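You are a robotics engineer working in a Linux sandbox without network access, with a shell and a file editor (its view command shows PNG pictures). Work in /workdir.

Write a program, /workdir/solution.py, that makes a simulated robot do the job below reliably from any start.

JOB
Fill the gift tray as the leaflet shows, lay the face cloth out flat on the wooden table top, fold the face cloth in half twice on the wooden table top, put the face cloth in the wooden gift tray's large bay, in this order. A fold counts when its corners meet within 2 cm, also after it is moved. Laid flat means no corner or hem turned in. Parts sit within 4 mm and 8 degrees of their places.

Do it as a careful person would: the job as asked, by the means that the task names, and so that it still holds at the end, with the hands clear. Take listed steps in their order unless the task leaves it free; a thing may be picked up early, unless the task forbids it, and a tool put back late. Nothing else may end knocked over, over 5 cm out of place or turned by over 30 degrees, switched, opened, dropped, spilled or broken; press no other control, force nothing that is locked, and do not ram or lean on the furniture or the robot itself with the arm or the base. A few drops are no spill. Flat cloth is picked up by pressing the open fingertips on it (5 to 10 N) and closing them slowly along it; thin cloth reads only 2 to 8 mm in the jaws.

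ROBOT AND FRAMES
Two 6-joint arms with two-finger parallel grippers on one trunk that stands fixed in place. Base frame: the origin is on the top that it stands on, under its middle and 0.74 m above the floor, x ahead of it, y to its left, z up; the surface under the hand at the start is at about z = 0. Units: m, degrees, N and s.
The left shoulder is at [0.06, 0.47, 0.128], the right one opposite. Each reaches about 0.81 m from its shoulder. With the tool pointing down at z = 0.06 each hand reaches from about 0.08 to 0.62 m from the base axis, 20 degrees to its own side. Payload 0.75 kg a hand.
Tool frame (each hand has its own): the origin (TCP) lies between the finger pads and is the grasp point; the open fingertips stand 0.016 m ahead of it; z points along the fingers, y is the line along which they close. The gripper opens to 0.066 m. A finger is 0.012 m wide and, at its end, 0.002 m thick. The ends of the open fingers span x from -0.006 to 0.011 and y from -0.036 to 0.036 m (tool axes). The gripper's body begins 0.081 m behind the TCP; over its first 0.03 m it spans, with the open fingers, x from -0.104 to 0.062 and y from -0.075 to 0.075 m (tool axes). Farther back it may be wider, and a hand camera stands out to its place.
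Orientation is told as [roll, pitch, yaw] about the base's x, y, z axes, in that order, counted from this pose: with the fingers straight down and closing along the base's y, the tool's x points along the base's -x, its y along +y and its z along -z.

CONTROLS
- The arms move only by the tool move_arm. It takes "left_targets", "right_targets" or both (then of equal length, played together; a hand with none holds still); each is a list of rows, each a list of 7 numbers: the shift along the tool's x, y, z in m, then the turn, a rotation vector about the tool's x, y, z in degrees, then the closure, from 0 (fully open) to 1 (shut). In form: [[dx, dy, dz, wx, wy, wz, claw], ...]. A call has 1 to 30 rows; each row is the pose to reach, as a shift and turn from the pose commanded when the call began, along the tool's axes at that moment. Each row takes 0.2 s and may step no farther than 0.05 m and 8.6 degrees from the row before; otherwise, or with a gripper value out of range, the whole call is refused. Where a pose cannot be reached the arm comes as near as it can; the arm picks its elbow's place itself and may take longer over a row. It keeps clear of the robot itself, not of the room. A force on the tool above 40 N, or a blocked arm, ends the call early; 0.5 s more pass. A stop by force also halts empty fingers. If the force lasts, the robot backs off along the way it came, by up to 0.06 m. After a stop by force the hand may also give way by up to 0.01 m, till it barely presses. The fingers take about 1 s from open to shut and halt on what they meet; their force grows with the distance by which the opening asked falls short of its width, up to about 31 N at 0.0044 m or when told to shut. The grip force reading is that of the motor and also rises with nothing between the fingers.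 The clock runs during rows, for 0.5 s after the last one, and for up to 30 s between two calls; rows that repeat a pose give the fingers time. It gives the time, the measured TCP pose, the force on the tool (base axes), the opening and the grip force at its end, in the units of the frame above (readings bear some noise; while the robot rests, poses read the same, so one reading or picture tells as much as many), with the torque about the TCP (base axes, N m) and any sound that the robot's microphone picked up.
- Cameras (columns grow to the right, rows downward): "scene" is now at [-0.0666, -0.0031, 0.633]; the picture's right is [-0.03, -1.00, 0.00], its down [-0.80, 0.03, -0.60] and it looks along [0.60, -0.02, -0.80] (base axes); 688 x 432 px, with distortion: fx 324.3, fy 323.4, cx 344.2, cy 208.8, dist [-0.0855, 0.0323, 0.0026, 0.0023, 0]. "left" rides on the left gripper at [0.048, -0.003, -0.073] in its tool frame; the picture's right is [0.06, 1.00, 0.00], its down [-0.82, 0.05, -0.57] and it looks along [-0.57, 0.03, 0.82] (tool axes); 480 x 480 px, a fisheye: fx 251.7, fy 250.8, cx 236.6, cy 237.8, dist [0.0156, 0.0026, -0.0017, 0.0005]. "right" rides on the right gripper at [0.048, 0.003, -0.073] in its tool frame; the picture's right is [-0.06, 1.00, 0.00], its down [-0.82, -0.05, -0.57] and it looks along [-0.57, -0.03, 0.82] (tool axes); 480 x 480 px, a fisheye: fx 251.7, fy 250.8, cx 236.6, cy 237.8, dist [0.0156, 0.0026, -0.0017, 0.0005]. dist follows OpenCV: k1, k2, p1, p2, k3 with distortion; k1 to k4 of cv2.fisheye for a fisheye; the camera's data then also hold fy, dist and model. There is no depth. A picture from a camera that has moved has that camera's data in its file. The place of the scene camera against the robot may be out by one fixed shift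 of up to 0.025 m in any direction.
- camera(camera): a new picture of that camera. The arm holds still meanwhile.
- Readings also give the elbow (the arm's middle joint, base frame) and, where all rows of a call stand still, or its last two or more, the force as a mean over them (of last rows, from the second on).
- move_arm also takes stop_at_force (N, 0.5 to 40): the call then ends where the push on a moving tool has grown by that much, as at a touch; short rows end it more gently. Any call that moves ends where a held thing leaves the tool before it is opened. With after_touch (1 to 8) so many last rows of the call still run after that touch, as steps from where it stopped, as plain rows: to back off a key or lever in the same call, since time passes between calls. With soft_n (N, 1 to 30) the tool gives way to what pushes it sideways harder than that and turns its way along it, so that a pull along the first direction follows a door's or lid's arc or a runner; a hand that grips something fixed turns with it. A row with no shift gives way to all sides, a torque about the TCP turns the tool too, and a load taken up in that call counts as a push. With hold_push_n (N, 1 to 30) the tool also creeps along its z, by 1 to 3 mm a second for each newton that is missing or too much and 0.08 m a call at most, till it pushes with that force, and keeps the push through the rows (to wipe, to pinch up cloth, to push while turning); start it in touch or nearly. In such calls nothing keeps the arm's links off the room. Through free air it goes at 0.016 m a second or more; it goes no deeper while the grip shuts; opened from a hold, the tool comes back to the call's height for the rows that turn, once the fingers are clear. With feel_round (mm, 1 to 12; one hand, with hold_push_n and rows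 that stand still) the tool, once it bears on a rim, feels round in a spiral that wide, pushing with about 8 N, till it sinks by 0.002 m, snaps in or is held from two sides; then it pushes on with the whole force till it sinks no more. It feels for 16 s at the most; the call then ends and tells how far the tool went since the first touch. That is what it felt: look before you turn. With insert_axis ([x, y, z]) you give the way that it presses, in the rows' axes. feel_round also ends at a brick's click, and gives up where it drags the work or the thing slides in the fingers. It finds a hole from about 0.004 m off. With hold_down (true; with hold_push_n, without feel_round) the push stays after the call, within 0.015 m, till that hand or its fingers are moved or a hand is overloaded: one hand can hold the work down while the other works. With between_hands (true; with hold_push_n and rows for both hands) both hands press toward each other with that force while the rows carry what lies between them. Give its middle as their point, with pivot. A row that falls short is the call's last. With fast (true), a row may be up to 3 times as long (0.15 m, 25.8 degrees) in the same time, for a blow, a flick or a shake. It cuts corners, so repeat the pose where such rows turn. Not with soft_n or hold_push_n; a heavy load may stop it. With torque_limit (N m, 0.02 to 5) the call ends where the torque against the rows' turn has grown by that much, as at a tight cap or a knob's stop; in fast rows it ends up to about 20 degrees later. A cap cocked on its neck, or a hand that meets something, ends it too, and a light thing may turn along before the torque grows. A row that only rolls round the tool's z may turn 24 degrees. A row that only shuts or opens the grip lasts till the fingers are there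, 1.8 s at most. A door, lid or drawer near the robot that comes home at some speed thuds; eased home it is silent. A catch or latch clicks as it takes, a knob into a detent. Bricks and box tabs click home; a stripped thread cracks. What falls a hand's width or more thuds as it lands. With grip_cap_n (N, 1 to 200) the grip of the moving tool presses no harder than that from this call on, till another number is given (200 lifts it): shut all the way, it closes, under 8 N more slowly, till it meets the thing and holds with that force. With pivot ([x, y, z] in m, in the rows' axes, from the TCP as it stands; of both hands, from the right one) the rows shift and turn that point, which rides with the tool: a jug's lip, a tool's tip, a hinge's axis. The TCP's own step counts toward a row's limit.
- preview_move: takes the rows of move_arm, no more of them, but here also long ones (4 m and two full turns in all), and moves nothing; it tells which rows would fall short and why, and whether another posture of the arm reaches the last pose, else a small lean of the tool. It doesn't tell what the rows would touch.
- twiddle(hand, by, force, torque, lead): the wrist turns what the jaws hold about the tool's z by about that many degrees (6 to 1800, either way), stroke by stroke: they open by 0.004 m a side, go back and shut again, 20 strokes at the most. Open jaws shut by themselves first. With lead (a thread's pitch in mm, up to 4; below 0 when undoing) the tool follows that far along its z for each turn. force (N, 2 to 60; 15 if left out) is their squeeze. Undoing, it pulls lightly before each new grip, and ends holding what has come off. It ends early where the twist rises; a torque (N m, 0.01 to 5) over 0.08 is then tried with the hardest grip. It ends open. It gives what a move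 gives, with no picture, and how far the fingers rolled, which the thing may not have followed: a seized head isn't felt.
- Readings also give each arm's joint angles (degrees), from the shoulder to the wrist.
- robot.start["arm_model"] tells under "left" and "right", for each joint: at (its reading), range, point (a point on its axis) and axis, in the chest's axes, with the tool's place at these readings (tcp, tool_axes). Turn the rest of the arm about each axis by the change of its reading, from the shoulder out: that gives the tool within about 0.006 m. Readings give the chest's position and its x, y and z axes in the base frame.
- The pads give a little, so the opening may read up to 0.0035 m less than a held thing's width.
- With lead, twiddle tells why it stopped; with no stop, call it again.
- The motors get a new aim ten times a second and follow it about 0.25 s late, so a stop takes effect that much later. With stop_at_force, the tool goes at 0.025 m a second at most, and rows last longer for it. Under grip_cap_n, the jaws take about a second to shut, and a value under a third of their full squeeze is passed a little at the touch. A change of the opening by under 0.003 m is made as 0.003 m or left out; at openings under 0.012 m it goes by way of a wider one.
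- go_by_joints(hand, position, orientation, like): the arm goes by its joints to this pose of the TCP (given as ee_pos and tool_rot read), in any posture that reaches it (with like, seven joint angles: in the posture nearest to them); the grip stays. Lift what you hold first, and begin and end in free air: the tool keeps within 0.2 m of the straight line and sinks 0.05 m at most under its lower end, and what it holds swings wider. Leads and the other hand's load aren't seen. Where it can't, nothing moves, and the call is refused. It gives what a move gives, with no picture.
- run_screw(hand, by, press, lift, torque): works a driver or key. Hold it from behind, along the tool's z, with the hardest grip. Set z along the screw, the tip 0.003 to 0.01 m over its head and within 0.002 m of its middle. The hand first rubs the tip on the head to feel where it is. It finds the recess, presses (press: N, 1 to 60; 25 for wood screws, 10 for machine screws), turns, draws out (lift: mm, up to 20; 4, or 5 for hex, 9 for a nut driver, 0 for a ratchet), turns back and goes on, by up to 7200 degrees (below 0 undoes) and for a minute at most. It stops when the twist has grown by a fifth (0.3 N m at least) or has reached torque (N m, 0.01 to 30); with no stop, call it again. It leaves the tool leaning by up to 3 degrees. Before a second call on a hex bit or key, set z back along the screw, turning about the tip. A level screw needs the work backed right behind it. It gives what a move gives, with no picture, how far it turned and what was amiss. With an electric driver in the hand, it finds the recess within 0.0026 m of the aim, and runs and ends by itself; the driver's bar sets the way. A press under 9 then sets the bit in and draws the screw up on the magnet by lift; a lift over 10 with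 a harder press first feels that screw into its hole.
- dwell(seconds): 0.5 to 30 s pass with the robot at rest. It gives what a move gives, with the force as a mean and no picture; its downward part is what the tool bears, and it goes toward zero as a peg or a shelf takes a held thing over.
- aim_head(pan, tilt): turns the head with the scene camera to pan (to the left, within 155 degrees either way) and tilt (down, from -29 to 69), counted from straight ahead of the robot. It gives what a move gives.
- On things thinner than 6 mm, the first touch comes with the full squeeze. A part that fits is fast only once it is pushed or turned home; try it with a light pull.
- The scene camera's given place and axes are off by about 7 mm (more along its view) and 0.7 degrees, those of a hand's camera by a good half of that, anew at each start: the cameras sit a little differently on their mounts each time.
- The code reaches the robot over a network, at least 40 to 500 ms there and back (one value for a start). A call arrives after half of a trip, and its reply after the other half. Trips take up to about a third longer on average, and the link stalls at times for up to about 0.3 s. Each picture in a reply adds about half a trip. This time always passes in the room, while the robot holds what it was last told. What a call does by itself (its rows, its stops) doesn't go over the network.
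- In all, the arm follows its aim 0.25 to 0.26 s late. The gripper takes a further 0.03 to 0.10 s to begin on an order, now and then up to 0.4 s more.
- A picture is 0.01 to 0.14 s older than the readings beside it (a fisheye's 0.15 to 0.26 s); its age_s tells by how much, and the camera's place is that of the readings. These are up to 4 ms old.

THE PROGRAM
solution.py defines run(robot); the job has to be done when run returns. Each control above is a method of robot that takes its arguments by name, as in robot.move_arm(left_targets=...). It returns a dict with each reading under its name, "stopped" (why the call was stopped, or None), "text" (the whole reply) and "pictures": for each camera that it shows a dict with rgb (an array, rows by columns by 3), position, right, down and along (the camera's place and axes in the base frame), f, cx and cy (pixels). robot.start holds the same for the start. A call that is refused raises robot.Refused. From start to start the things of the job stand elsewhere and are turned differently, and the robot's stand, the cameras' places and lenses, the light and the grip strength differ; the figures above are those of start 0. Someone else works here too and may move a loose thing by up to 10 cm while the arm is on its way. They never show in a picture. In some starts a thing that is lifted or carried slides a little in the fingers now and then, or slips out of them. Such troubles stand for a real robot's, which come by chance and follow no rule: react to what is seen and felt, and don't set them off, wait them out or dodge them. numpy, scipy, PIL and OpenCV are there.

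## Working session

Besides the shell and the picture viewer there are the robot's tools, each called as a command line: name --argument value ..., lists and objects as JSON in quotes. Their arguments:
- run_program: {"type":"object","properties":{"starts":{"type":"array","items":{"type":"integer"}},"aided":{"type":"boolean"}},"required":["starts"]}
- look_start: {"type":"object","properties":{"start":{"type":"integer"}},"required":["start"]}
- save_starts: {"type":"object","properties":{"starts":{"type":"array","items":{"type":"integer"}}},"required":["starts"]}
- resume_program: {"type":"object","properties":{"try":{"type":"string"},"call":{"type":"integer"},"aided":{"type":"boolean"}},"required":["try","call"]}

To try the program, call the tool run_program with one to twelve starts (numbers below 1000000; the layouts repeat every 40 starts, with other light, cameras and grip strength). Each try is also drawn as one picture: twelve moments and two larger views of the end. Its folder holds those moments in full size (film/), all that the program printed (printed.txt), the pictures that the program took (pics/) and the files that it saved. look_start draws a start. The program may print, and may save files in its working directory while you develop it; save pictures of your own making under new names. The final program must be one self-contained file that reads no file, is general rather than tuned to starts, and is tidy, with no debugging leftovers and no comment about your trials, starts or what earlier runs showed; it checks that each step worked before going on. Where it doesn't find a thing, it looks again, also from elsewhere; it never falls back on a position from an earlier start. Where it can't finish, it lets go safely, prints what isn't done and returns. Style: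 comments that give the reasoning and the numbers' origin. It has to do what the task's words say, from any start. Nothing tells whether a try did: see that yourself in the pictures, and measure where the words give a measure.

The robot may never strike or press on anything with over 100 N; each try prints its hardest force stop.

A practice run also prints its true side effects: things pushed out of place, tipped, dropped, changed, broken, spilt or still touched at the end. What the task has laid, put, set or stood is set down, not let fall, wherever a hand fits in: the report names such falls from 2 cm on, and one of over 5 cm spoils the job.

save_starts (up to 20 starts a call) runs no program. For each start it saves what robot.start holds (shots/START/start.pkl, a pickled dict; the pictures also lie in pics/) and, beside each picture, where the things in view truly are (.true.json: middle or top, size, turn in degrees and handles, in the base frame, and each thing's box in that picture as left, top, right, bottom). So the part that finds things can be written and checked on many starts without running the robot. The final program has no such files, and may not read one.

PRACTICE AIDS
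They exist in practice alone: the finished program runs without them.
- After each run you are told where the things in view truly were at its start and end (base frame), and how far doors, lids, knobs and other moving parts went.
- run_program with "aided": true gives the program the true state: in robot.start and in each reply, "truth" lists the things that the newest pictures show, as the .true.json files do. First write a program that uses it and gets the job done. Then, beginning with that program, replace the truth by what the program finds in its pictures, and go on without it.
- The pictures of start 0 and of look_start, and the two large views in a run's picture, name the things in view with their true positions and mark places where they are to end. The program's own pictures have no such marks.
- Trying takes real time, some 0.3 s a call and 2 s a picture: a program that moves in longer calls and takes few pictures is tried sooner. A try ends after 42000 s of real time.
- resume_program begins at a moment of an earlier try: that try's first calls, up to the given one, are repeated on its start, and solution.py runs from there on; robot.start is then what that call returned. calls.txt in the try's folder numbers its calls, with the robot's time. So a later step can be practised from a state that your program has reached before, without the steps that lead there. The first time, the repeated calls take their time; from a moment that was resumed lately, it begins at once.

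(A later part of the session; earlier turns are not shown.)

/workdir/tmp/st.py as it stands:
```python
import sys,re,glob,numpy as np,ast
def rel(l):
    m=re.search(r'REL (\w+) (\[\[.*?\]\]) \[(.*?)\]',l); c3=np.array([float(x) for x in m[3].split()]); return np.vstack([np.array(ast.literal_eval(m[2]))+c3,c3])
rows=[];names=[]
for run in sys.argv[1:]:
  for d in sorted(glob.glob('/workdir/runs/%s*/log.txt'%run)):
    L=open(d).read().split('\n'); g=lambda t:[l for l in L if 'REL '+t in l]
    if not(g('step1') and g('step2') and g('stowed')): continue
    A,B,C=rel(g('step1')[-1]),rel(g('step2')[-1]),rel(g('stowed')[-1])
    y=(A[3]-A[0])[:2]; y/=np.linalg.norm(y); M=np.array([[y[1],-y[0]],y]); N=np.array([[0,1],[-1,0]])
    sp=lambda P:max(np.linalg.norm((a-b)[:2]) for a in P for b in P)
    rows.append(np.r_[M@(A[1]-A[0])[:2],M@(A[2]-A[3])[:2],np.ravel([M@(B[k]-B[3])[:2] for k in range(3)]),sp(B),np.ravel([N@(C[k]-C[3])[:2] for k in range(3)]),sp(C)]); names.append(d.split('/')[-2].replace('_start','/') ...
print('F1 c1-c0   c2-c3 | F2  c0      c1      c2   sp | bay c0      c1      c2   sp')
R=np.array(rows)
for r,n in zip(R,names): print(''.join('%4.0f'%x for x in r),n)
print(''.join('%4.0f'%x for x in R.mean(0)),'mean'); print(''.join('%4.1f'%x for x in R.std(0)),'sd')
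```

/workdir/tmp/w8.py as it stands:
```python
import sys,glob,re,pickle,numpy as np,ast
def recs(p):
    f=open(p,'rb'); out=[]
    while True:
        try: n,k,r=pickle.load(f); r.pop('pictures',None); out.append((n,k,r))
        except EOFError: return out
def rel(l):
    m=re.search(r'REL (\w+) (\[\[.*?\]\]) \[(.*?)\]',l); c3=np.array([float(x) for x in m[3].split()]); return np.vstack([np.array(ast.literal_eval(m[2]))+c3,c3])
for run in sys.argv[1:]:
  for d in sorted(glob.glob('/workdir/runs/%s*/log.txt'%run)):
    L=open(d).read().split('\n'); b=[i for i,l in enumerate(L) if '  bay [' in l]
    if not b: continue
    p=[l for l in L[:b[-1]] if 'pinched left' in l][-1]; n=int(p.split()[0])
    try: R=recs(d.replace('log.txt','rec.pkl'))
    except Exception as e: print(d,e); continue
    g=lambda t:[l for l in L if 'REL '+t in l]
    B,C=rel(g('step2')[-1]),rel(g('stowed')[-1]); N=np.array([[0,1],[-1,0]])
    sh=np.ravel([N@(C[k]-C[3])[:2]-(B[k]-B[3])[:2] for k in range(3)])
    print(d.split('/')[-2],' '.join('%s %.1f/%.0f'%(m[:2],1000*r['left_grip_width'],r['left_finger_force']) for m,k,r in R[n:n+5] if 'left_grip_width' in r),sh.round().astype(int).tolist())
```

run_program --starts '[195,196,197,198,199,200,201,202,203,204,205,206]' --aided true

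```text
start 195: the program ran to its end; ended at 343 s after 269 calls; force stops 0; side effects: none; picture: runs/138_start195/film.png
truly, at the start (base frame, m): wooden gift tray middle [0.311, 0.374, 0.018], turned 92.0 degrees; slatted soap dish middle [0.486, 0.535, 0.024], turned -90.0 degrees; blossom bath soap middle [0.486, 0.445, 0.021], turned -90.0 degrees; hand balm tin middle [0.475, 0.38, 0.025], turned 170.0 degrees; face cloth middle [0.414, -0.384, 0.007], its own corners [[0.399, -0.434, 0.008], [0.559, -0.535, 0.024], [0.33, -0.354, 0.008], [0.304, -0.216, 0.003]], 62% lying open; wooden table top top [0.346, 0.12, 0.0], turned -90.0 degrees; wooden gift tray's large bay top [0.313, 0.327, 0.006], turned 92.0 degrees; gift board middle [0.486, 0.45, 0.004], turned -90.0 degrees
truly, at the end (base frame, m): wooden gift tray middle [0.311, 0.373, 0.018], turned 92.0 degrees; slatted soap dish middle [0.272, 0.472, 0.022], turned -88.0 degrees; blossom bath soap middle [0.272, 0.473, 0.045], turned -87.0 degrees; hand balm tin middle [0.363, 0.476, 0.023], turned 178.0 degrees; face cloth middle [0.314, 0.325, 0.019], its own corners [[0.244, 0.26, 0.033], [0.232, 0.265, 0.022], [0.231, 0.262, 0.016], [0.24, 0.259, 0.009]], 27% lying open; wooden table top top [0.346, 0.12, 0.0], turned -90.0 degrees; wooden gift tray's large bay top [0.313, 0.326, 0.006], turned 92.0 degrees; microwave door middle [0.346, -0.804, 0.311], turned to 0.0 degrees (shut 0.0, open 100.0); gift board middle [0.486, 0.45, 0.004], turned -90.0 degrees; bath gift leaflet middle [0.649, 0.556, 0.133], turned -89.0 degrees
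truly, parts that move: microwave door turns from 0 (shut) to 100 (open) degrees: 0 at the start, 0 to 0 on the way, 0 at the end; top left sink unit drawer slides from 0 (shut) to 475 (open) mm: 0 at the start, 0 to 0 on the way, 0 at the end
The gift tray is filled, with the folded face cloth in its large bay.

start 196: the program ran to its end; ended at 371 s after 247 calls; force stops 0; side effects: none; picture: runs/138_start196/film.png
truly, at the start (base frame, m): wooden gift tray middle [0.316, 0.44, 0.018], turned -90.0 degrees; slatted soap dish middle [0.486, 0.535, 0.024], turned -90.0 degrees; blossom bath soap middle [0.486, 0.445, 0.021], turned -90.0 degrees; hand balm tin middle [0.471, 0.298, 0.022], turned -163.0 degrees; face cloth middle [0.444, -0.357, 0.007], its own corners [[0.415, -0.4, 0.008], [0.537, -0.544, 0.024], [0.374, -0.302, 0.008], [0.391, -0.163, 0.003]], 62% lying open; wooden table top top [0.346, 0.12, 0.0], turned -90.0 degrees; wooden gift tray's large bay top [0.316, 0.487, 0.006], turned -90.0 degrees; gift board middle [0.486, 0.45, 0.004], turned -90.0 degrees
truly, at the end (base frame, m): wooden gift tray middle [0.314, 0.44, 0.018], turned -90.0 degrees; slatted soap dish middle [0.35, 0.341, 0.022], turned -90.0 degrees; blossom bath soap middle [0.349, 0.34, 0.045], turned -90.0 degrees; hand balm tin middle [0.256, 0.341, 0.023], turned -162.0 degrees; face cloth middle [0.315, 0.492, 0.019], its own corners [[0.243, 0.431, 0.035], [0.23, 0.434, 0.021], [0.229, 0.433, 0.015], [0.241, 0.432, 0.009]], 27% lying open; wooden table top top [0.346, 0.12, 0.0], turned -90.0 degrees; wooden gift tray's large bay top [0.314, 0.487, 0.006], turned -90.0 degrees; microwave door middle [0.346, -0.804, 0.311],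 turned to 0.0 degrees (shut 0.0, open 100.0); gift board middle [0.486, 0.45, 0.004], turned -90.0 degrees; microwave turntable middle [0.512, -0.812, 0.219], turned to 0.0 degrees (shut 0.0, open 90.0); bath gift leaflet middle [0.636, 0.55, 0.133], turned -90.0 degrees; top left sink unit drawer middle [0.375, -0.891, 0.047], slid to 0.0 (shut 0.0, open 0.475)
truly, parts that move: microwave door turns from 0 (shut) to 100 (open) degrees: 0 at the start, 0 to 0 on the way, 0 at the end; microwave turntable turns from 0 (shut) to 90 (open) degrees: 0 at the start, 0 to 0 on the way, 0 at the end; top left sink unit drawer slides from 0 (shut) to 475 (open) mm: 0 at the start, 0 to 0 on the way, 0 at the end
The gift tray is filled, with the folded face cloth in its large bay.

start 197: the program ran to its end; ended at 363 s after 249 calls; force stops 0; side effects: none; picture: runs/138_start197/film.png
truly, at the start (base frame, m): wooden gift tray middle [0.308, 0.438, 0.018], turned -93.0 degrees; slatted soap dish middle [0.486, 0.535, 0.024], turned -90.0 degrees; blossom bath soap middle [0.486, 0.445, 0.021], turned -90.0 degrees; hand balm tin middle [0.486, 0.377, 0.025], turned -120.0 degrees; face cloth middle [0.419, -0.39, 0.007], its own corners [[0.413, -0.442, 0.008], [0.589, -0.513, 0.024], [0.332, -0.375, 0.008], [0.281, -0.244, 0.003]], 62% lying open; wooden table top top [0.346, 0.12, 0.0], turned -90.0 degrees; wooden gift tray's large bay top [0.311, 0.485, 0.006], turned -93.0 degrees; gift board middle [0.486, 0.45, 0.004], turned -90.0 degrees
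truly, at the end (base frame, m): wooden gift tray middle [0.309, 0.438, 0.018], turned -93.0 degrees; slatted soap dish middle [0.339, 0.336, 0.022], turned -92.0 degrees; blossom bath soap middle [0.337, 0.336, 0.045], turned -92.0 degrees; hand balm tin middle [0.248, 0.34, 0.023], turned -117.0 degrees; face cloth middle [0.312, 0.487, 0.019], its own corners [[0.234, 0.431, 0.034], [0.222, 0.437, 0.021], [0.224, 0.435, 0.015], [0.233, 0.431, 0.009]], 27% lying open; wooden table top top [0.346, 0.12, 0.0], turned -90.0 degrees; wooden gift tray's large bay top [0.311, 0.485, 0.006], turned -93.0 degrees; microwave door middle [0.346, -0.804, 0.311], turned to 0.0 degrees (shut 0.0, open 100.0); gift board middle [0.486, 0.45, 0.004], turned -90.0 degrees; bath gift leaflet middle [0.636, 0.55, 0.133], turned -90.0 degrees
truly, parts that move: top left sink unit drawer slides from 0 (shut) to 475 (open) mm: 0 at the start, 0 to 0 on the way, 0 at the end; microwave door turns from 0 (shut) to 100 (open) degrees: 0 at the start, 0 to 0 on the way, 0 at the end
The gift tray is filled, with the folded face cloth in its large bay.

start 198: the program ran to its end; ended at 386 s after 279 calls; force stops 0; side effects: none; picture: runs/138_start198/film.png
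truly, at the start (base frame, m): wooden gift tray middle [0.316, 0.44, 0.018], turned -90.0 degrees; slatted soap dish middle [0.486, 0.535, 0.024], turned -90.0 degrees; blossom bath soap middle [0.486, 0.445, 0.021], turned -90.0 degrees; hand balm tin middle [0.476, 0.376, 0.025], turned 140.0 degrees; face cloth middle [0.479, -0.377, 0.007], its own corners [[0.459, -0.425, 0.008], [0.608, -0.541, 0.024], [0.399, -0.338, 0.008], [0.386, -0.198, 0.003]], 62% lying open; wooden table top top [0.346, 0.12, 0.0], turned -90.0 degrees; wooden gift tray's large bay top [0.316, 0.487, 0.006], turned -90.0 degrees; microwave door middle [0.346, -0.804, 0.311], turned to 0.0 degrees (shut 0.0, open 100.0); gift board middle [0.486, 0.45, 0.004], turned -90.0 degrees
truly, at the end (base frame, m): wooden gift tray middle [0.315, 0.441, 0.018], turned -90.0 degrees; slatted soap dish middle [0.35, 0.341, 0.022], turned -90.0 degrees; blossom bath soap middle [0.35, 0.341, 0.045], turned -90.0 degrees; hand balm tin middle [0.26, 0.341, 0.023], turned 140.0 degrees; face cloth middle [0.317, 0.486, 0.019], its own corners [[0.237, 0.437, 0.032], [0.232, 0.437, 0.022], [0.227, 0.431, 0.018], [0.235, 0.427, 0.009]], 27% lying open; wooden table top top [0.346, 0.12, 0.0], turned -90.0 degrees; wooden gift tray's large bay top [0.315, 0.488, 0.006], turned -90.0 degrees; microwave door middle [0.346, -0.804, 0.311], turned to 0.0 degrees (shut 0.0, open 100.0); gift board middle [0.486, 0.45, 0.004], turned -90.0 degrees; bath gift leaflet middle [0.636, 0.55, 0.133], turned -90.0 degrees
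truly, parts that move: microwave door turns from 0 (shut) to 100 (open) degrees: 0 at the start, 0 to 0 on the way, 0 at the end; top left sink unit drawer slides from 0 (shut) to 475 (open) mm: 0 at the start, 0 to 0 on the way, 0 at the end
The gift tray is filled, with the folded face cloth in its large bay.

start 199: the program ran to its end; ended at 372 s after 292 calls; force stops 0; side effects: none; picture: runs/138_start199/film.png
truly, at the start (base frame, m): wooden gift tray middle [0.316, 0.44, 0.018], turned -90.0 degrees; slatted soap dish middle [0.486, 0.535, 0.024], turned -90.0 degrees; blossom bath soap middle [0.486, 0.445, 0.021], turned -90.0 degrees; hand balm tin middle [0.483, 0.328, 0.025], turned -71.0 degrees; face cloth middle [0.373, -0.393, 0.007], its own corners [[0.369, -0.445, 0.008], [0.546, -0.51, 0.024], [0.285, -0.381, 0.008], [0.23, -0.252, 0.003]], 61% lying open; wooden table top top [0.346, 0.12, 0.0], turned -90.0 degrees; wooden gift tray's large bay top [0.316, 0.487, 0.006], turned -90.0 degrees; gift board middle [0.486, 0.45, 0.004], turned -90.0 degrees; bath gift leaflet middle [0.648, 0.556, 0.133], turned -90.0 degrees
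truly, at the end (base frame, m): wooden gift tray middle [0.315, 0.442, 0.018], turned -90.0 degrees; slatted soap dish middle [0.35, 0.342, 0.022], turned -90.0 degrees; blossom bath soap middle [0.349, 0.343, 0.045], turned -90.0 degrees; hand balm tin middle [0.259, 0.342, 0.023], turned -56.0 degrees; face cloth middle [0.314, 0.488, 0.019], its own corners [[0.245, 0.423, 0.033], [0.231, 0.423, 0.024], [0.231, 0.429, 0.016], [0.242, 0.425, 0.009]], 27% lying open; wooden table top top [0.346, 0.12, 0.0], turned -90.0 degrees; wooden gift tray's large bay top [0.315, 0.489, 0.006], turned -90.0 degrees; microwave door middle [0.346, -0.804, 0.311], turned to 0.0 degrees (shut 0.0, open 100.0); gift board middle [0.486, 0.45, 0.004], turned -90.0 degrees; bath gift leaflet middle [0.648, 0.556, 0.133], turned -90.0 degrees; top left sink unit drawer middle [0.375, -0.891, 0.047], slid to 0.0 (shut 0.0, open 0.475)
truly, parts that move: microwave door turns from 0 (shut) to 100 (open) degrees: 0 at the start, 0 to 0 on the way, 0 at the end; microwave turntable turns from 0 (shut) to 90 (open) degrees: 0 at the start, 0 to 0 on the way, 0 at the end; top left sink unit drawer slides from 0 (shut) to 475 (open) mm: 0 at the start, 0 to 0 on the way, 0 at the end
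The gift tray is filled, with the folded face cloth in its large bay.

start 200: the program ran to its end; ended at 470 s after 299 calls; force stops 0; side effects: none; picture: runs/138_start200/film.png
truly, at the start (base frame, m): wooden gift tray middle [0.31, 0.455, 0.018], turned -90.0 degrees; slatted soap dish middle [0.486, 0.535, 0.024], turned -90.0 degrees; blossom bath soap middle [0.486, 0.445, 0.021], turned -90.0 degrees; hand balm tin middle [0.479, 0.377, 0.025], turned -112.0 degrees; face cloth middle [0.468, -0.38, 0.007], its own corners [[0.454, -0.43, 0.008], [0.617, -0.527, 0.024], [0.384, -0.352, 0.008], [0.354, -0.215, 0.003]], 63% lying open; wooden table top top [0.346, 0.12, 0.0], turned -90.0 degrees; wooden gift tray's large bay top [0.31, 0.502, 0.006], turned -90.0 degrees; gift board middle [0.486, 0.45, 0.004], turned -90.0 degrees
truly, at the end (base frame, m): wooden gift tray middle [0.31, 0.455, 0.018], turned -90.0 degrees; slatted soap dish middle [0.345, 0.354, 0.022], turned -90.0 degrees; blossom bath soap middle [0.345, 0.354, 0.045], turned -90.0 degrees; hand balm tin middle [0.253, 0.355, 0.023], turned -105.0 degrees; face cloth middle [0.308, 0.505, 0.019], its own corners [[0.229, 0.463, 0.031], [0.215, 0.456, 0.023], [0.214, 0.456, 0.017], [0.225, 0.456, 0.009]], 27% lying open; wooden table top top [0.346, 0.12, 0.0], turned -90.0 degrees; wooden gift tray's large bay top [0.31, 0.502, 0.006], turned -90.0 degrees; microwave door middle [0.346, -0.804, 0.311], turned to 0.0 degrees (shut 0.0, open 100.0); gift board middle [0.486, 0.45, 0.004], turned -90.0 degrees; bath gift leaflet middle [0.636, 0.55, 0.133], turned -90.0 degrees; top left sink unit drawer middle [0.375, -0.891, 0.047], slid to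 0.0 (shut 0.0, open 0.475)
truly, parts that move: microwave door turns from 0 (shut) to 100 (open) degrees: 0 at the start, 0 to 0 on the way, 0 at the end; microwave turntable turns from 0 (shut) to 90 (open) degrees: 0 at the start, 0 to 0 on the way, 0 at the end; top left sink unit drawer slides from 0 (shut) to 475 (open) mm: 0 at the start, 0 to 0 on the way, 0 at the end
Trying again, since the face cloth was not held
The gift tray is filled, with the folded face cloth in its large bay.

start 201: the program ran to its end; ended at 356 s after 255 calls; force stops 0; side effects: none; picture: runs/138_start201/film.png
truly, at the start (base frame, m): wooden gift tray middle [0.316, 0.44, 0.018], turned -90.0 degrees; slatted soap dish middle [0.486, 0.535, 0.024], turned -90.0 degrees; blossom bath soap middle [0.5, 0.456, 0.021], turned 0.0 degrees; hand balm tin middle [0.52, 0.246, 0.017], turned -67.0 degrees; face cloth middle [0.419, -0.371, 0.007], its own corners [[0.399, -0.419, 0.008], [0.55, -0.534, 0.024], [0.338, -0.333, 0.008], [0.325, -0.194, 0.003]], 62% lying open; wooden table top top [0.346, 0.12, 0.0], turned -90.0 degrees; wooden gift tray's large bay top [0.316, 0.487, 0.006], turned -90.0 degrees; gift board middle [0.486, 0.45, 0.004], turned -90.0 degrees; bath gift leaflet middle [0.636, 0.55, 0.133], turned -90.0 degrees
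truly, at the end (base frame, m): wooden gift tray middle [0.316, 0.44, 0.018], turned -90.0 degrees; slatted soap dish middle [0.352, 0.341, 0.022], turned -90.0 degrees; blossom bath soap middle [0.351, 0.342, 0.045], turned 90.0 degrees; hand balm tin middle [0.261, 0.34, 0.023], turned -66.0 degrees; face cloth middle [0.316, 0.484, 0.019], its own corners [[0.243, 0.425, 0.033], [0.231, 0.426, 0.021], [0.228, 0.423, 0.016], [0.243, 0.421, 0.009]], 28% lying open; wooden table top top [0.346, 0.12, 0.0], turned -90.0 degrees; wooden gift tray's large bay top [0.316, 0.487, 0.006], turned -90.0 degrees; microwave door middle [0.346, -0.804, 0.311], turned to 0.0 degrees (shut 0.0, open 100.0); gift board middle [0.486, 0.45, 0.004], turned -90.0 degrees; bath gift leaflet middle [0.636, 0.55, 0.133], turned -90.0 degrees
truly, parts that move: microwave door turns from 0 (shut) to 100 (open) degrees: 0 at the start, 0 to 0 on the way, 0 at the end; top left sink unit drawer slides from 0 (shut) to 475 (open) mm: 0 at the start, 0 to 0 on the way, 0 at the end
The gift tray is filled, with the folded face cloth in its large bay.

start 202: the program ran to its end; ended at 332 s after 236 calls; force stops 0; side effects: none; picture: runs/138_start202/film.png
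truly, at the start (base frame, m): wooden gift tray middle [0.316, 0.34, 0.018], turned -90.0 degrees; slatted soap dish middle [0.486, 0.435, 0.024], turned -90.0 degrees; blossom bath soap middle [0.486, 0.345, 0.021], turned -90.0 degrees; hand balm tin middle [0.365, 0.549, 0.017], turned -16.0 degrees; face cloth middle [0.472, -0.449, 0.007], its own corners [[0.483, -0.5, 0.008], [0.672, -0.513, 0.024], [0.385, -0.462, 0.008], [0.296, -0.353, 0.003]], 62% lying open; wooden table top top [0.346, 0.02, 0.0], turned -90.0 degrees; wooden gift tray's large bay top [0.316, 0.387, 0.006], turned -90.0 degrees; gift board middle [0.486, 0.35, 0.004], turned -90.0 degrees; bath gift leaflet middle [0.636, 0.45, 0.133], turned -90.0 degrees
truly, at the end (base frame, m): wooden gift tray middle [0.315, 0.341, 0.018], turned -90.0 degrees; slatted soap dish middle [0.349, 0.241, 0.022], turned -91.0 degrees; blossom bath soap middle [0.35, 0.239, 0.045], turned -91.0 degrees; hand balm tin middle [0.258, 0.242, 0.023], turned -21.0 degrees; face cloth middle [0.316, 0.393, 0.019], its own corners [[0.246, 0.326, 0.032], [0.232, 0.331, 0.021], [0.235, 0.333, 0.015], [0.245, 0.332, 0.009]], 27% lying open; wooden table top top [0.346, 0.02, 0.0], turned -90.0 degrees; wooden gift tray's large bay top [0.315, 0.388, 0.006], turned -90.0 degrees; bath gift leaflet middle [0.636, 0.45, 0.133], turned -90.0 degrees; gift board middle [0.486, 0.35, 0.004], turned -90.0 degrees; microwave door middle [0.346, -0.904, 0.311], turned to 0.0 degrees (shut 0.0, open 100.0)
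truly, parts that move: microwave door turns from 0 (shut) to 100 (open) degrees: 0 at the start, 0 to 0 on the way, 0 at the end
The gift tray is filled, with the folded face cloth in its large bay.

start 203: the program ran to its end; ended at 378 s after 258 calls; force stops 0; side effects: none; picture: runs/138_start203/film.png
truly, at the start (base frame, m): wooden gift tray middle [0.316, 0.44, 0.018], turned -90.0 degrees; slatted soap dish middle [0.485, 0.568, 0.024], turned -19.0 degrees; blossom bath soap middle [0.486, 0.445, 0.021], turned -90.0 degrees; hand balm tin middle [0.486, 0.36, 0.025], turned -90.0 degrees; face cloth middle [0.404, -0.328, 0.007], its own corners [[0.391, -0.378, 0.008], [0.556, -0.472, 0.024], [0.319, -0.301, 0.008], [0.287, -0.164, 0.003]], 62% lying open; wooden table top top [0.346, 0.12, 0.0], turned -90.0 degrees; wooden gift tray's large bay top [0.316, 0.487, 0.006], turned -90.0 degrees; gift board middle [0.486, 0.45, 0.004], turned -90.0 degrees
truly, at the end (base frame, m): wooden gift tray middle [0.32, 0.439, 0.018], turned -90.0 degrees; slatted soap dish middle [0.356, 0.34, 0.022], turned -89.0 degrees; blossom bath soap middle [0.356, 0.34, 0.045], turned -89.0 degrees; hand balm tin middle [0.264, 0.339, 0.023], turned -92.0 degrees; face cloth middle [0.321, 0.483, 0.019], its own corners [[0.254, 0.418, 0.034], [0.241, 0.414, 0.021], [0.241, 0.418, 0.016], [0.251, 0.415, 0.009]], 27% lying open; wooden table top top [0.346, 0.12, 0.0], turned -90.0 degrees; wooden gift tray's large bay top [0.32, 0.486, 0.006], turned -90.0 degrees; microwave door middle [0.346, -0.804, 0.311], turned to 0.0 degrees (shut 0.0, open 100.0); gift board middle [0.486, 0.45, 0.004], turned -90.0 degrees; bath gift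 leaflet middle [0.642, 0.558, 0.133], turned -89.0 degrees; top left sink unit drawer middle [0.375, -0.891, 0.047], slid to 0.0 (shut 0.0, open 0.475)
truly, parts that move: microwave door turns from 0 (shut) to 100 (open) degrees: 0 at the start, 0 to 0 on the way, 0 at the end; top left sink unit drawer slides from 0 (shut) to 475 (open) mm: 0 at the start, 0 to 0 on the way, 0 at the end
The gift tray is filled, with the folded face cloth in its large bay.

start 204: the program ran to its end; ended at 376 s after 277 calls; force stops 0; side effects: none; picture: runs/138_start204/film.png
truly, at the start (base frame, m): wooden gift tray middle [0.316, 0.44, 0.018], turned -90.0 degrees; slatted soap dish middle [0.486, 0.535, 0.024], turned -90.0 degrees; blossom bath soap middle [0.486, 0.445, 0.021], turned -90.0 degrees; hand balm tin middle [0.513, 0.206, 0.017], turned 143.0 degrees; face cloth middle [0.466, -0.383, 0.007], its own corners [[0.457, -0.434, 0.008], [0.628, -0.515, 0.024], [0.38, -0.362, 0.008], [0.337, -0.228, 0.003]], 62% lying open; wooden table top top [0.346, 0.12, 0.0], turned -90.0 degrees; wooden gift tray's large bay top [0.316, 0.487, 0.006], turned -90.0 degrees; gift board middle [0.486, 0.45, 0.004], turned -90.0 degrees; bath gift leaflet middle [0.643, 0.548, 0.133], turned -89.0 degrees
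truly, at the end (base frame, m): wooden gift tray middle [0.316, 0.44, 0.018], turned -90.0 degrees; slatted soap dish middle [0.353, 0.339, 0.022], turned -90.0 degrees; blossom bath soap middle [0.352, 0.339, 0.045], turned -90.0 degrees; hand balm tin middle [0.26, 0.341, 0.023], turned 140.0 degrees; face cloth middle [0.316, 0.486, 0.019], its own corners [[0.243, 0.434, 0.03], [0.227, 0.427, 0.023], [0.228, 0.428, 0.018], [0.24, 0.425, 0.009]], 28% lying open; wooden table top top [0.346, 0.12, 0.0], turned -90.0 degrees; wooden gift tray's large bay top [0.316, 0.487, 0.006], turned -90.0 degrees; microwave door middle [0.346, -0.804, 0.311], turned to 0.0 degrees (shut 0.0, open 100.0); gift board middle [0.486, 0.45, 0.004], turned -90.0 degrees; bath gift leaflet middle [0.643, 0.548, 0.133], turned -89.0 degrees
truly, parts that move: top left sink unit drawer slides from 0 (shut) to 475 (open) mm: 0 at the start, 0 to 0 on the way, 0 at the end; microwave door turns from 0 (shut) to 100 (open) degrees: 0 at the start, 0 to 0 on the way, 0 at the end
Trying again, since the face cloth was not held
The gift tray is filled, with the folded face cloth in its large bay.

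start 205: the program ran to its end; ended at 405 s after 273 calls; force stops 0; side effects: none; picture: runs/138_start205/film.png
truly, at the start (base frame, m): wooden gift tray middle [0.316, 0.44, 0.018], turned -90.0 degrees; slatted soap dish middle [0.486, 0.535, 0.024], turned -90.0 degrees; blossom bath soap middle [0.486, 0.445, 0.021], turned -90.0 degrees; hand balm tin middle [0.468, 0.321, 0.025], turned -104.0 degrees; face cloth middle [0.432, -0.371, 0.007], its own corners [[0.433, -0.423, 0.008], [0.616, -0.472, 0.024], [0.344, -0.367, 0.008], [0.277, -0.244, 0.003]], 62% lying open; wooden table top top [0.346, 0.12, 0.0], turned -90.0 degrees; wooden gift tray's large bay top [0.316, 0.487, 0.006], turned -90.0 degrees; gift board middle [0.486, 0.45, 0.004], turned -90.0 degrees
truly, at the end (base frame, m): wooden gift tray middle [0.315, 0.441, 0.018], turned -90.0 degrees; slatted soap dish middle [0.351, 0.341, 0.022], turned -90.0 degrees; blossom bath soap middle [0.35, 0.342, 0.045], turned -90.0 degrees; hand balm tin middle [0.258, 0.342, 0.023], turned -90.0 degrees; face cloth middle [0.316, 0.492, 0.019], its own corners [[0.243, 0.431, 0.031], [0.231, 0.432, 0.021], [0.23, 0.433, 0.015], [0.242, 0.431, 0.009]], 27% lying open; wooden table top top [0.346, 0.12, 0.0], turned -90.0 degrees; wooden gift tray's large bay top [0.315, 0.488, 0.006], turned -90.0 degrees; microwave door middle [0.346, -0.804, 0.311], turned to 0.0 degrees (shut 0.0, open 100.0); gift board middle [0.486, 0.45, 0.004], turned -90.0 degrees; bath gift leaflet middle [0.648, 0.547, 0.133], turned -89.0 degrees
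truly, parts that move: microwave door turns from 0 (shut) to 100 (open) degrees: 0 at the start, 0 to 0 on the way, 0 at the end; top left sink unit drawer slides from 0 (shut) to 475 (open) mm: 0 at the start, 0 to 0 on the way, 0 at the end
The gift tray is filled, with the folded face cloth in its large bay.

start 206: the program ran to its end; ended at 317 s after 247 calls; force stops 0; side effects: none; picture: runs/138_start206/film.png
truly, at the start (base frame, m): wooden gift tray middle [0.316, 0.44, 0.018], turned -90.0 degrees; slatted soap dish middle [0.474, 0.566, 0.02], turned -170.0 degrees; blossom bath soap middle [0.486, 0.445, 0.021], turned -90.0 degrees; hand balm tin middle [0.499, 0.38, 0.025], turned 95.0 degrees; face cloth middle [0.404, -0.35, 0.007], its own corners [[0.391, -0.401, 0.008], [0.554, -0.497, 0.024], [0.32, -0.323, 0.008], [0.289, -0.185, 0.003]], 61% lying open; wooden table top top [0.346, 0.12, 0.0], turned -90.0 degrees; wooden gift tray's large bay top [0.316, 0.487, 0.006], turned -90.0 degrees; gift board middle [0.486, 0.45, 0.004], turned -90.0 degrees; bath gift leaflet middle [0.636, 0.55, 0.133], turned -90.0 degrees
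truly, at the end (base frame, m): wooden gift tray middle [0.316, 0.441, 0.018], turned -90.0 degrees; slatted soap dish middle [0.351, 0.342, 0.022], turned -90.0 degrees; blossom bath soap middle [0.352, 0.341, 0.045], turned -90.0 degrees; hand balm tin middle [0.259, 0.341, 0.023], turned 99.0 degrees; face cloth middle [0.32, 0.485, 0.019], its own corners [[0.258, 0.413, 0.034], [0.244, 0.414, 0.023], [0.242, 0.416, 0.016], [0.251, 0.414, 0.009]], 26% lying open; wooden table top top [0.346, 0.12, 0.0], turned -90.0 degrees; wooden gift tray's large bay top [0.316, 0.488, 0.006], turned -90.0 degrees; microwave door middle [0.346, -0.804, 0.311], turned to 0.0 degrees (shut 0.0, open 100.0); gift board middle [0.486, 0.45, 0.004], turned -90.0 degrees; bath gift leaflet middle [0.636, 0.55, 0.133], turned -90.0 degrees; top left sink unit drawer middle [0.375, -0.891, 0.047], slid to 0.0 (shut 0.0, open 0.475)
truly, parts that move: microwave door turns from 0 (shut) to 100 (open) degrees: 0 at the start, 0 to 0 on the way, 0 at the end; microwave turntable turns from 0 (shut) to 90 (open) degrees: 0 at the start, 0 to 0 on the way, 0 at the end; top left sink unit drawer slides from 0 (shut) to 475 (open) mm: 0 at the start, 0 to 0 on the way, 0 at the end
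The gift tray is filled, with the folded face cloth in its large bay.
```

```bash
cd /workdir; python3 tmp/st.py 138; python3 tmp/w8.py 138; grep -h -E 'TROUBLE|PARTS' runs/138_*/log.txt | cut -c1-130
```

```text
F1 c1-c0   c2-c3 | F2  c0      c1      c2   sp | bay c0      c1      c2   sp
  -1  11   1   5   3  -1  -1   7  -4   6  10   1  -4   6   8   3   9  13 138/195
  -1  13  -1   8   1  -0  -3   9  -6   9  11  -1  -2   2  11   1  12  14 138/196
   1  12   2   7   2   3   1  12  -3   8  12   0  -1   6  11   4   9  13 138/197
   1  14   3   6   8  -2   4   2  -2   6  13  10  -2  10   3   4   8  12 138/198
  -3  11  -2  10  -7   1  -7  14  -4  10  16  -2  -3  -2  11   4  11  15 138/199
 -12  15  -4   6   8  -1  -4   9  -7   6  17   7  -4   0  10   0  11  17 138/200
  -0  10  -3   7   1  -1  -3   8  -6   7  11   4   0   5  12   2  15  15 138/201
  -2  10  -3   5  -3   0  -4  12  -7   6  13  -6  -1  -1  13   1  10  15 138/202
  -4  11  -1   9   1   2  -5  13  -3   9  14   3  -3  -1  10   3  10  14 138/203
 -15  13  -7   4   1  -5 -10   7  -9   4  16   9  -3   2  13   3  12  17 138/204
  -2  12  -2  11   3   2  -3  11  -4  11  12   0  -1   1  11   2  12  13 138/205
  -2  10  -1   8  -0  -1  -2  11  -4   8  12  -1  -7   0   7   2   9  16 138/206
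  -3  12  -1   7   2  -0  -3  10  -5   8  13   2  -3   2  10   2  11  15 mean
 4.9 1.5 2.6 2.0 3.9 2.1 3.4 3.2 2.0 2.0 2.1 4.6 1.8 3.5 2.7 1.3 1.8 1.6 sd
138_start195 mo 17.8/12 go 12.9/11 mo 12.3/14 mo 65.8/0 [-2, -3, 7, 1, 7, 3]
138_start196 mo 17.6/12 go 13.7/12 mo 12.0/13 mo 12.2/14 [-2, -2, 5, 2, 7, 3]
138_start197 mo 17.3/14 go 13.0/13 mo 11.8/13 mo 12.0/13 [-2, -4, 5, -1, 7, 1]
138_start198 mo 17.5/12 go 13.3/12 mo 13.1/12 mo 13.4/13 [2, 0, 6, 1, 6, 2]
138_start199 mo 19.0/12 go 12.5/13 mo 12.0/13 mo 12.3/14 [5, -4, 5, -3, 8, 1]
138_start200 mo 20.8/11 go 12.9/12 mo 11.9/12 mo 11.9/13 [-1, -3, 4, 1, 7, 5]
138_start201 mo 19.4/12 go 15.7/11 mo 12.2/12 mo 12.5/13 [3, 1, 8, 4, 8, 8]
138_start202 mo 18.9/11 go 12.5/12 mo 12.2/12 mo 12.2/12 [-3, -1, 3, 1, 8, 4]
138_start203 mo 17.0/12 go 12.8/13 mo 12.0/13 mo 12.4/14 [2, -5, 4, -3, 6, 1]
138_start204 mo 20.5/10 go 14.1/8 mo 12.1/12 mo 12.1/12 [8, 2, 12, 6, 12, 8]
138_start205 mo 18.6/12 go 13.1/12 mo 12.2/12 mo 12.5/12 [-3, -3, 4, 0, 6, 1]
138_start206 mo 18.5/13 go 13.7/13 mo 12.6/13 mo 12.9/14 [-1, -6, 3, -4, 6, 1]
269 343.2 PARTS  dish [0.3 -0.8 22] y0 t0 soap [1.3 -0.8 45] y1 t0 tin [1.1 0.4 23] y86 t0
247 370.8 PARTS  dish [-1 -0.3 22] y0 t0 soap [-0 -1.3 45] y0 t0 tin [-1 -2 23] y-72 t0
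249 362.1 PARTS  dish [0.3 -1 22] y1 t0 soap [0.4 -3 45] y1 t0 tin [1.1 0.2 23] y-24 t0
279 385.8 PARTS  dish [-0 -1.3 22] y0 t0 soap [-0 -1.3 45] y0 t0 tin [-0 1 23] y50 t0
292 371.9 PARTS  dish [-0 -1.3 22] y0 t0 soap [-1 -2.3 45] y0 t0 tin [-0 -0 23] y34 t0
173 258.3 TROUBLE the face cloth was not held
299 469.8 PARTS  dish [1 -1.3 22] y0 t0 soap [1 -1.3 45] y0 t0 tin [0 -1 23] y-15 t0
255 356.0 PARTS  dish [-1 -0.3 22] y0 t0 soap [-2 -1.3 45] y0 t0 tin [-0 1 23] y24 t0
236 332.1 PARTS  dish [0 -2.3 22] y-1 t0 soap [2 -1.3 45] y-1 t0 tin [-1 -1 23] y69 t0
258 377.7 PARTS  dish [-1 -0.3 22] y1 t0 soap [-1 -0.3 45] y1 t0 tin [-0 -0 23] y-2 t0
157 193.8 TROUBLE the face cloth was not held
277 375.7 PARTS  dish [1 0.7 22] y0 t0 soap [1 -0.3 45] y0 t0 tin [-1 -0 23] y50 t0
273 404.4 PARTS  dish [-0 -0.3 22] y0 t0 soap [-1 -1.3 45] y0 t0 tin [-1 -1 23] y0 t0
247 317.3 PARTS  dish [-1 -1.3 22] y0 t0 soap [-0 -0.3 45] y0 t0 tin [-0 -1 23] y9 t0
```

```bash
cd /workdir; cp -r src tmp/src_138; python3 - <<'E'
import cv2,numpy as np,glob,json
d='runs/138_start196/pics/'
fs=sorted(glob.glob(d+'*_left.png'))
best=[]
for f in fs:
    j=json.load(open(f[:-3]+'json')); best.append((j['position'][0],j['position'][2],f))
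print([(round(a,2),round(b,2),c[-12:]) for a,b,c in best][:12])
f=best[5][2]; out=[]
for f in (best[5][2],best[-2][2]):
    j=json.load(open(f[:-3]+'json')); im=cv2.imread(f)
    # leaflet plane: foot x .54, leaning 30 deg
    u,v=np.meshgrid(np.linspace(.78,.32,1100),np.linspace(.32,-.01,790))
    P=np.dstack([.545+v*.5,u,v*.866])-j['position']; R=np.array([j['right'],j['down'],j['along']]); Q=P@R.T
    r=np.hypot(Q[...,0],Q[...,1]); th=np.arctan2(r,Q[...,2]); k=j['dist']; td=th*(1+k[0]*th**2+k[1]*th**4+k[2]*th**6+k[3]*th**8)
    out.append(cv2.remap(im,(j['cx']+j['f']*td*Q[...,0]/r).astype(np.float32),(j['cy']+j['fy']*td*Q[...,1]/r).astype(np.float32),cv2.INTER_CUBIC))
cv2.imwrite('tmp/m.png',out[1])
E
```

```text
[(0.28, 0.34, '000_left.png'), (0.24, 0.27, '009_left.png'), (0.29, 0.24, '013_left.png'), (0.21, 0.21, '017_left.png'), (0.29, 0.24, '020_left.png'), (0.25, 0.23, '024_left.png'), (0.43, 0.16, '050_left.png'), (0.42, 0.13, '059_left.png'), (0.28, 0.15, '065_left.png'), (0.28, 0.11, '072_left.png'), (0.28, 0.1, '076_left.png'), (0.28, 0.15, '082_left.png')]
```

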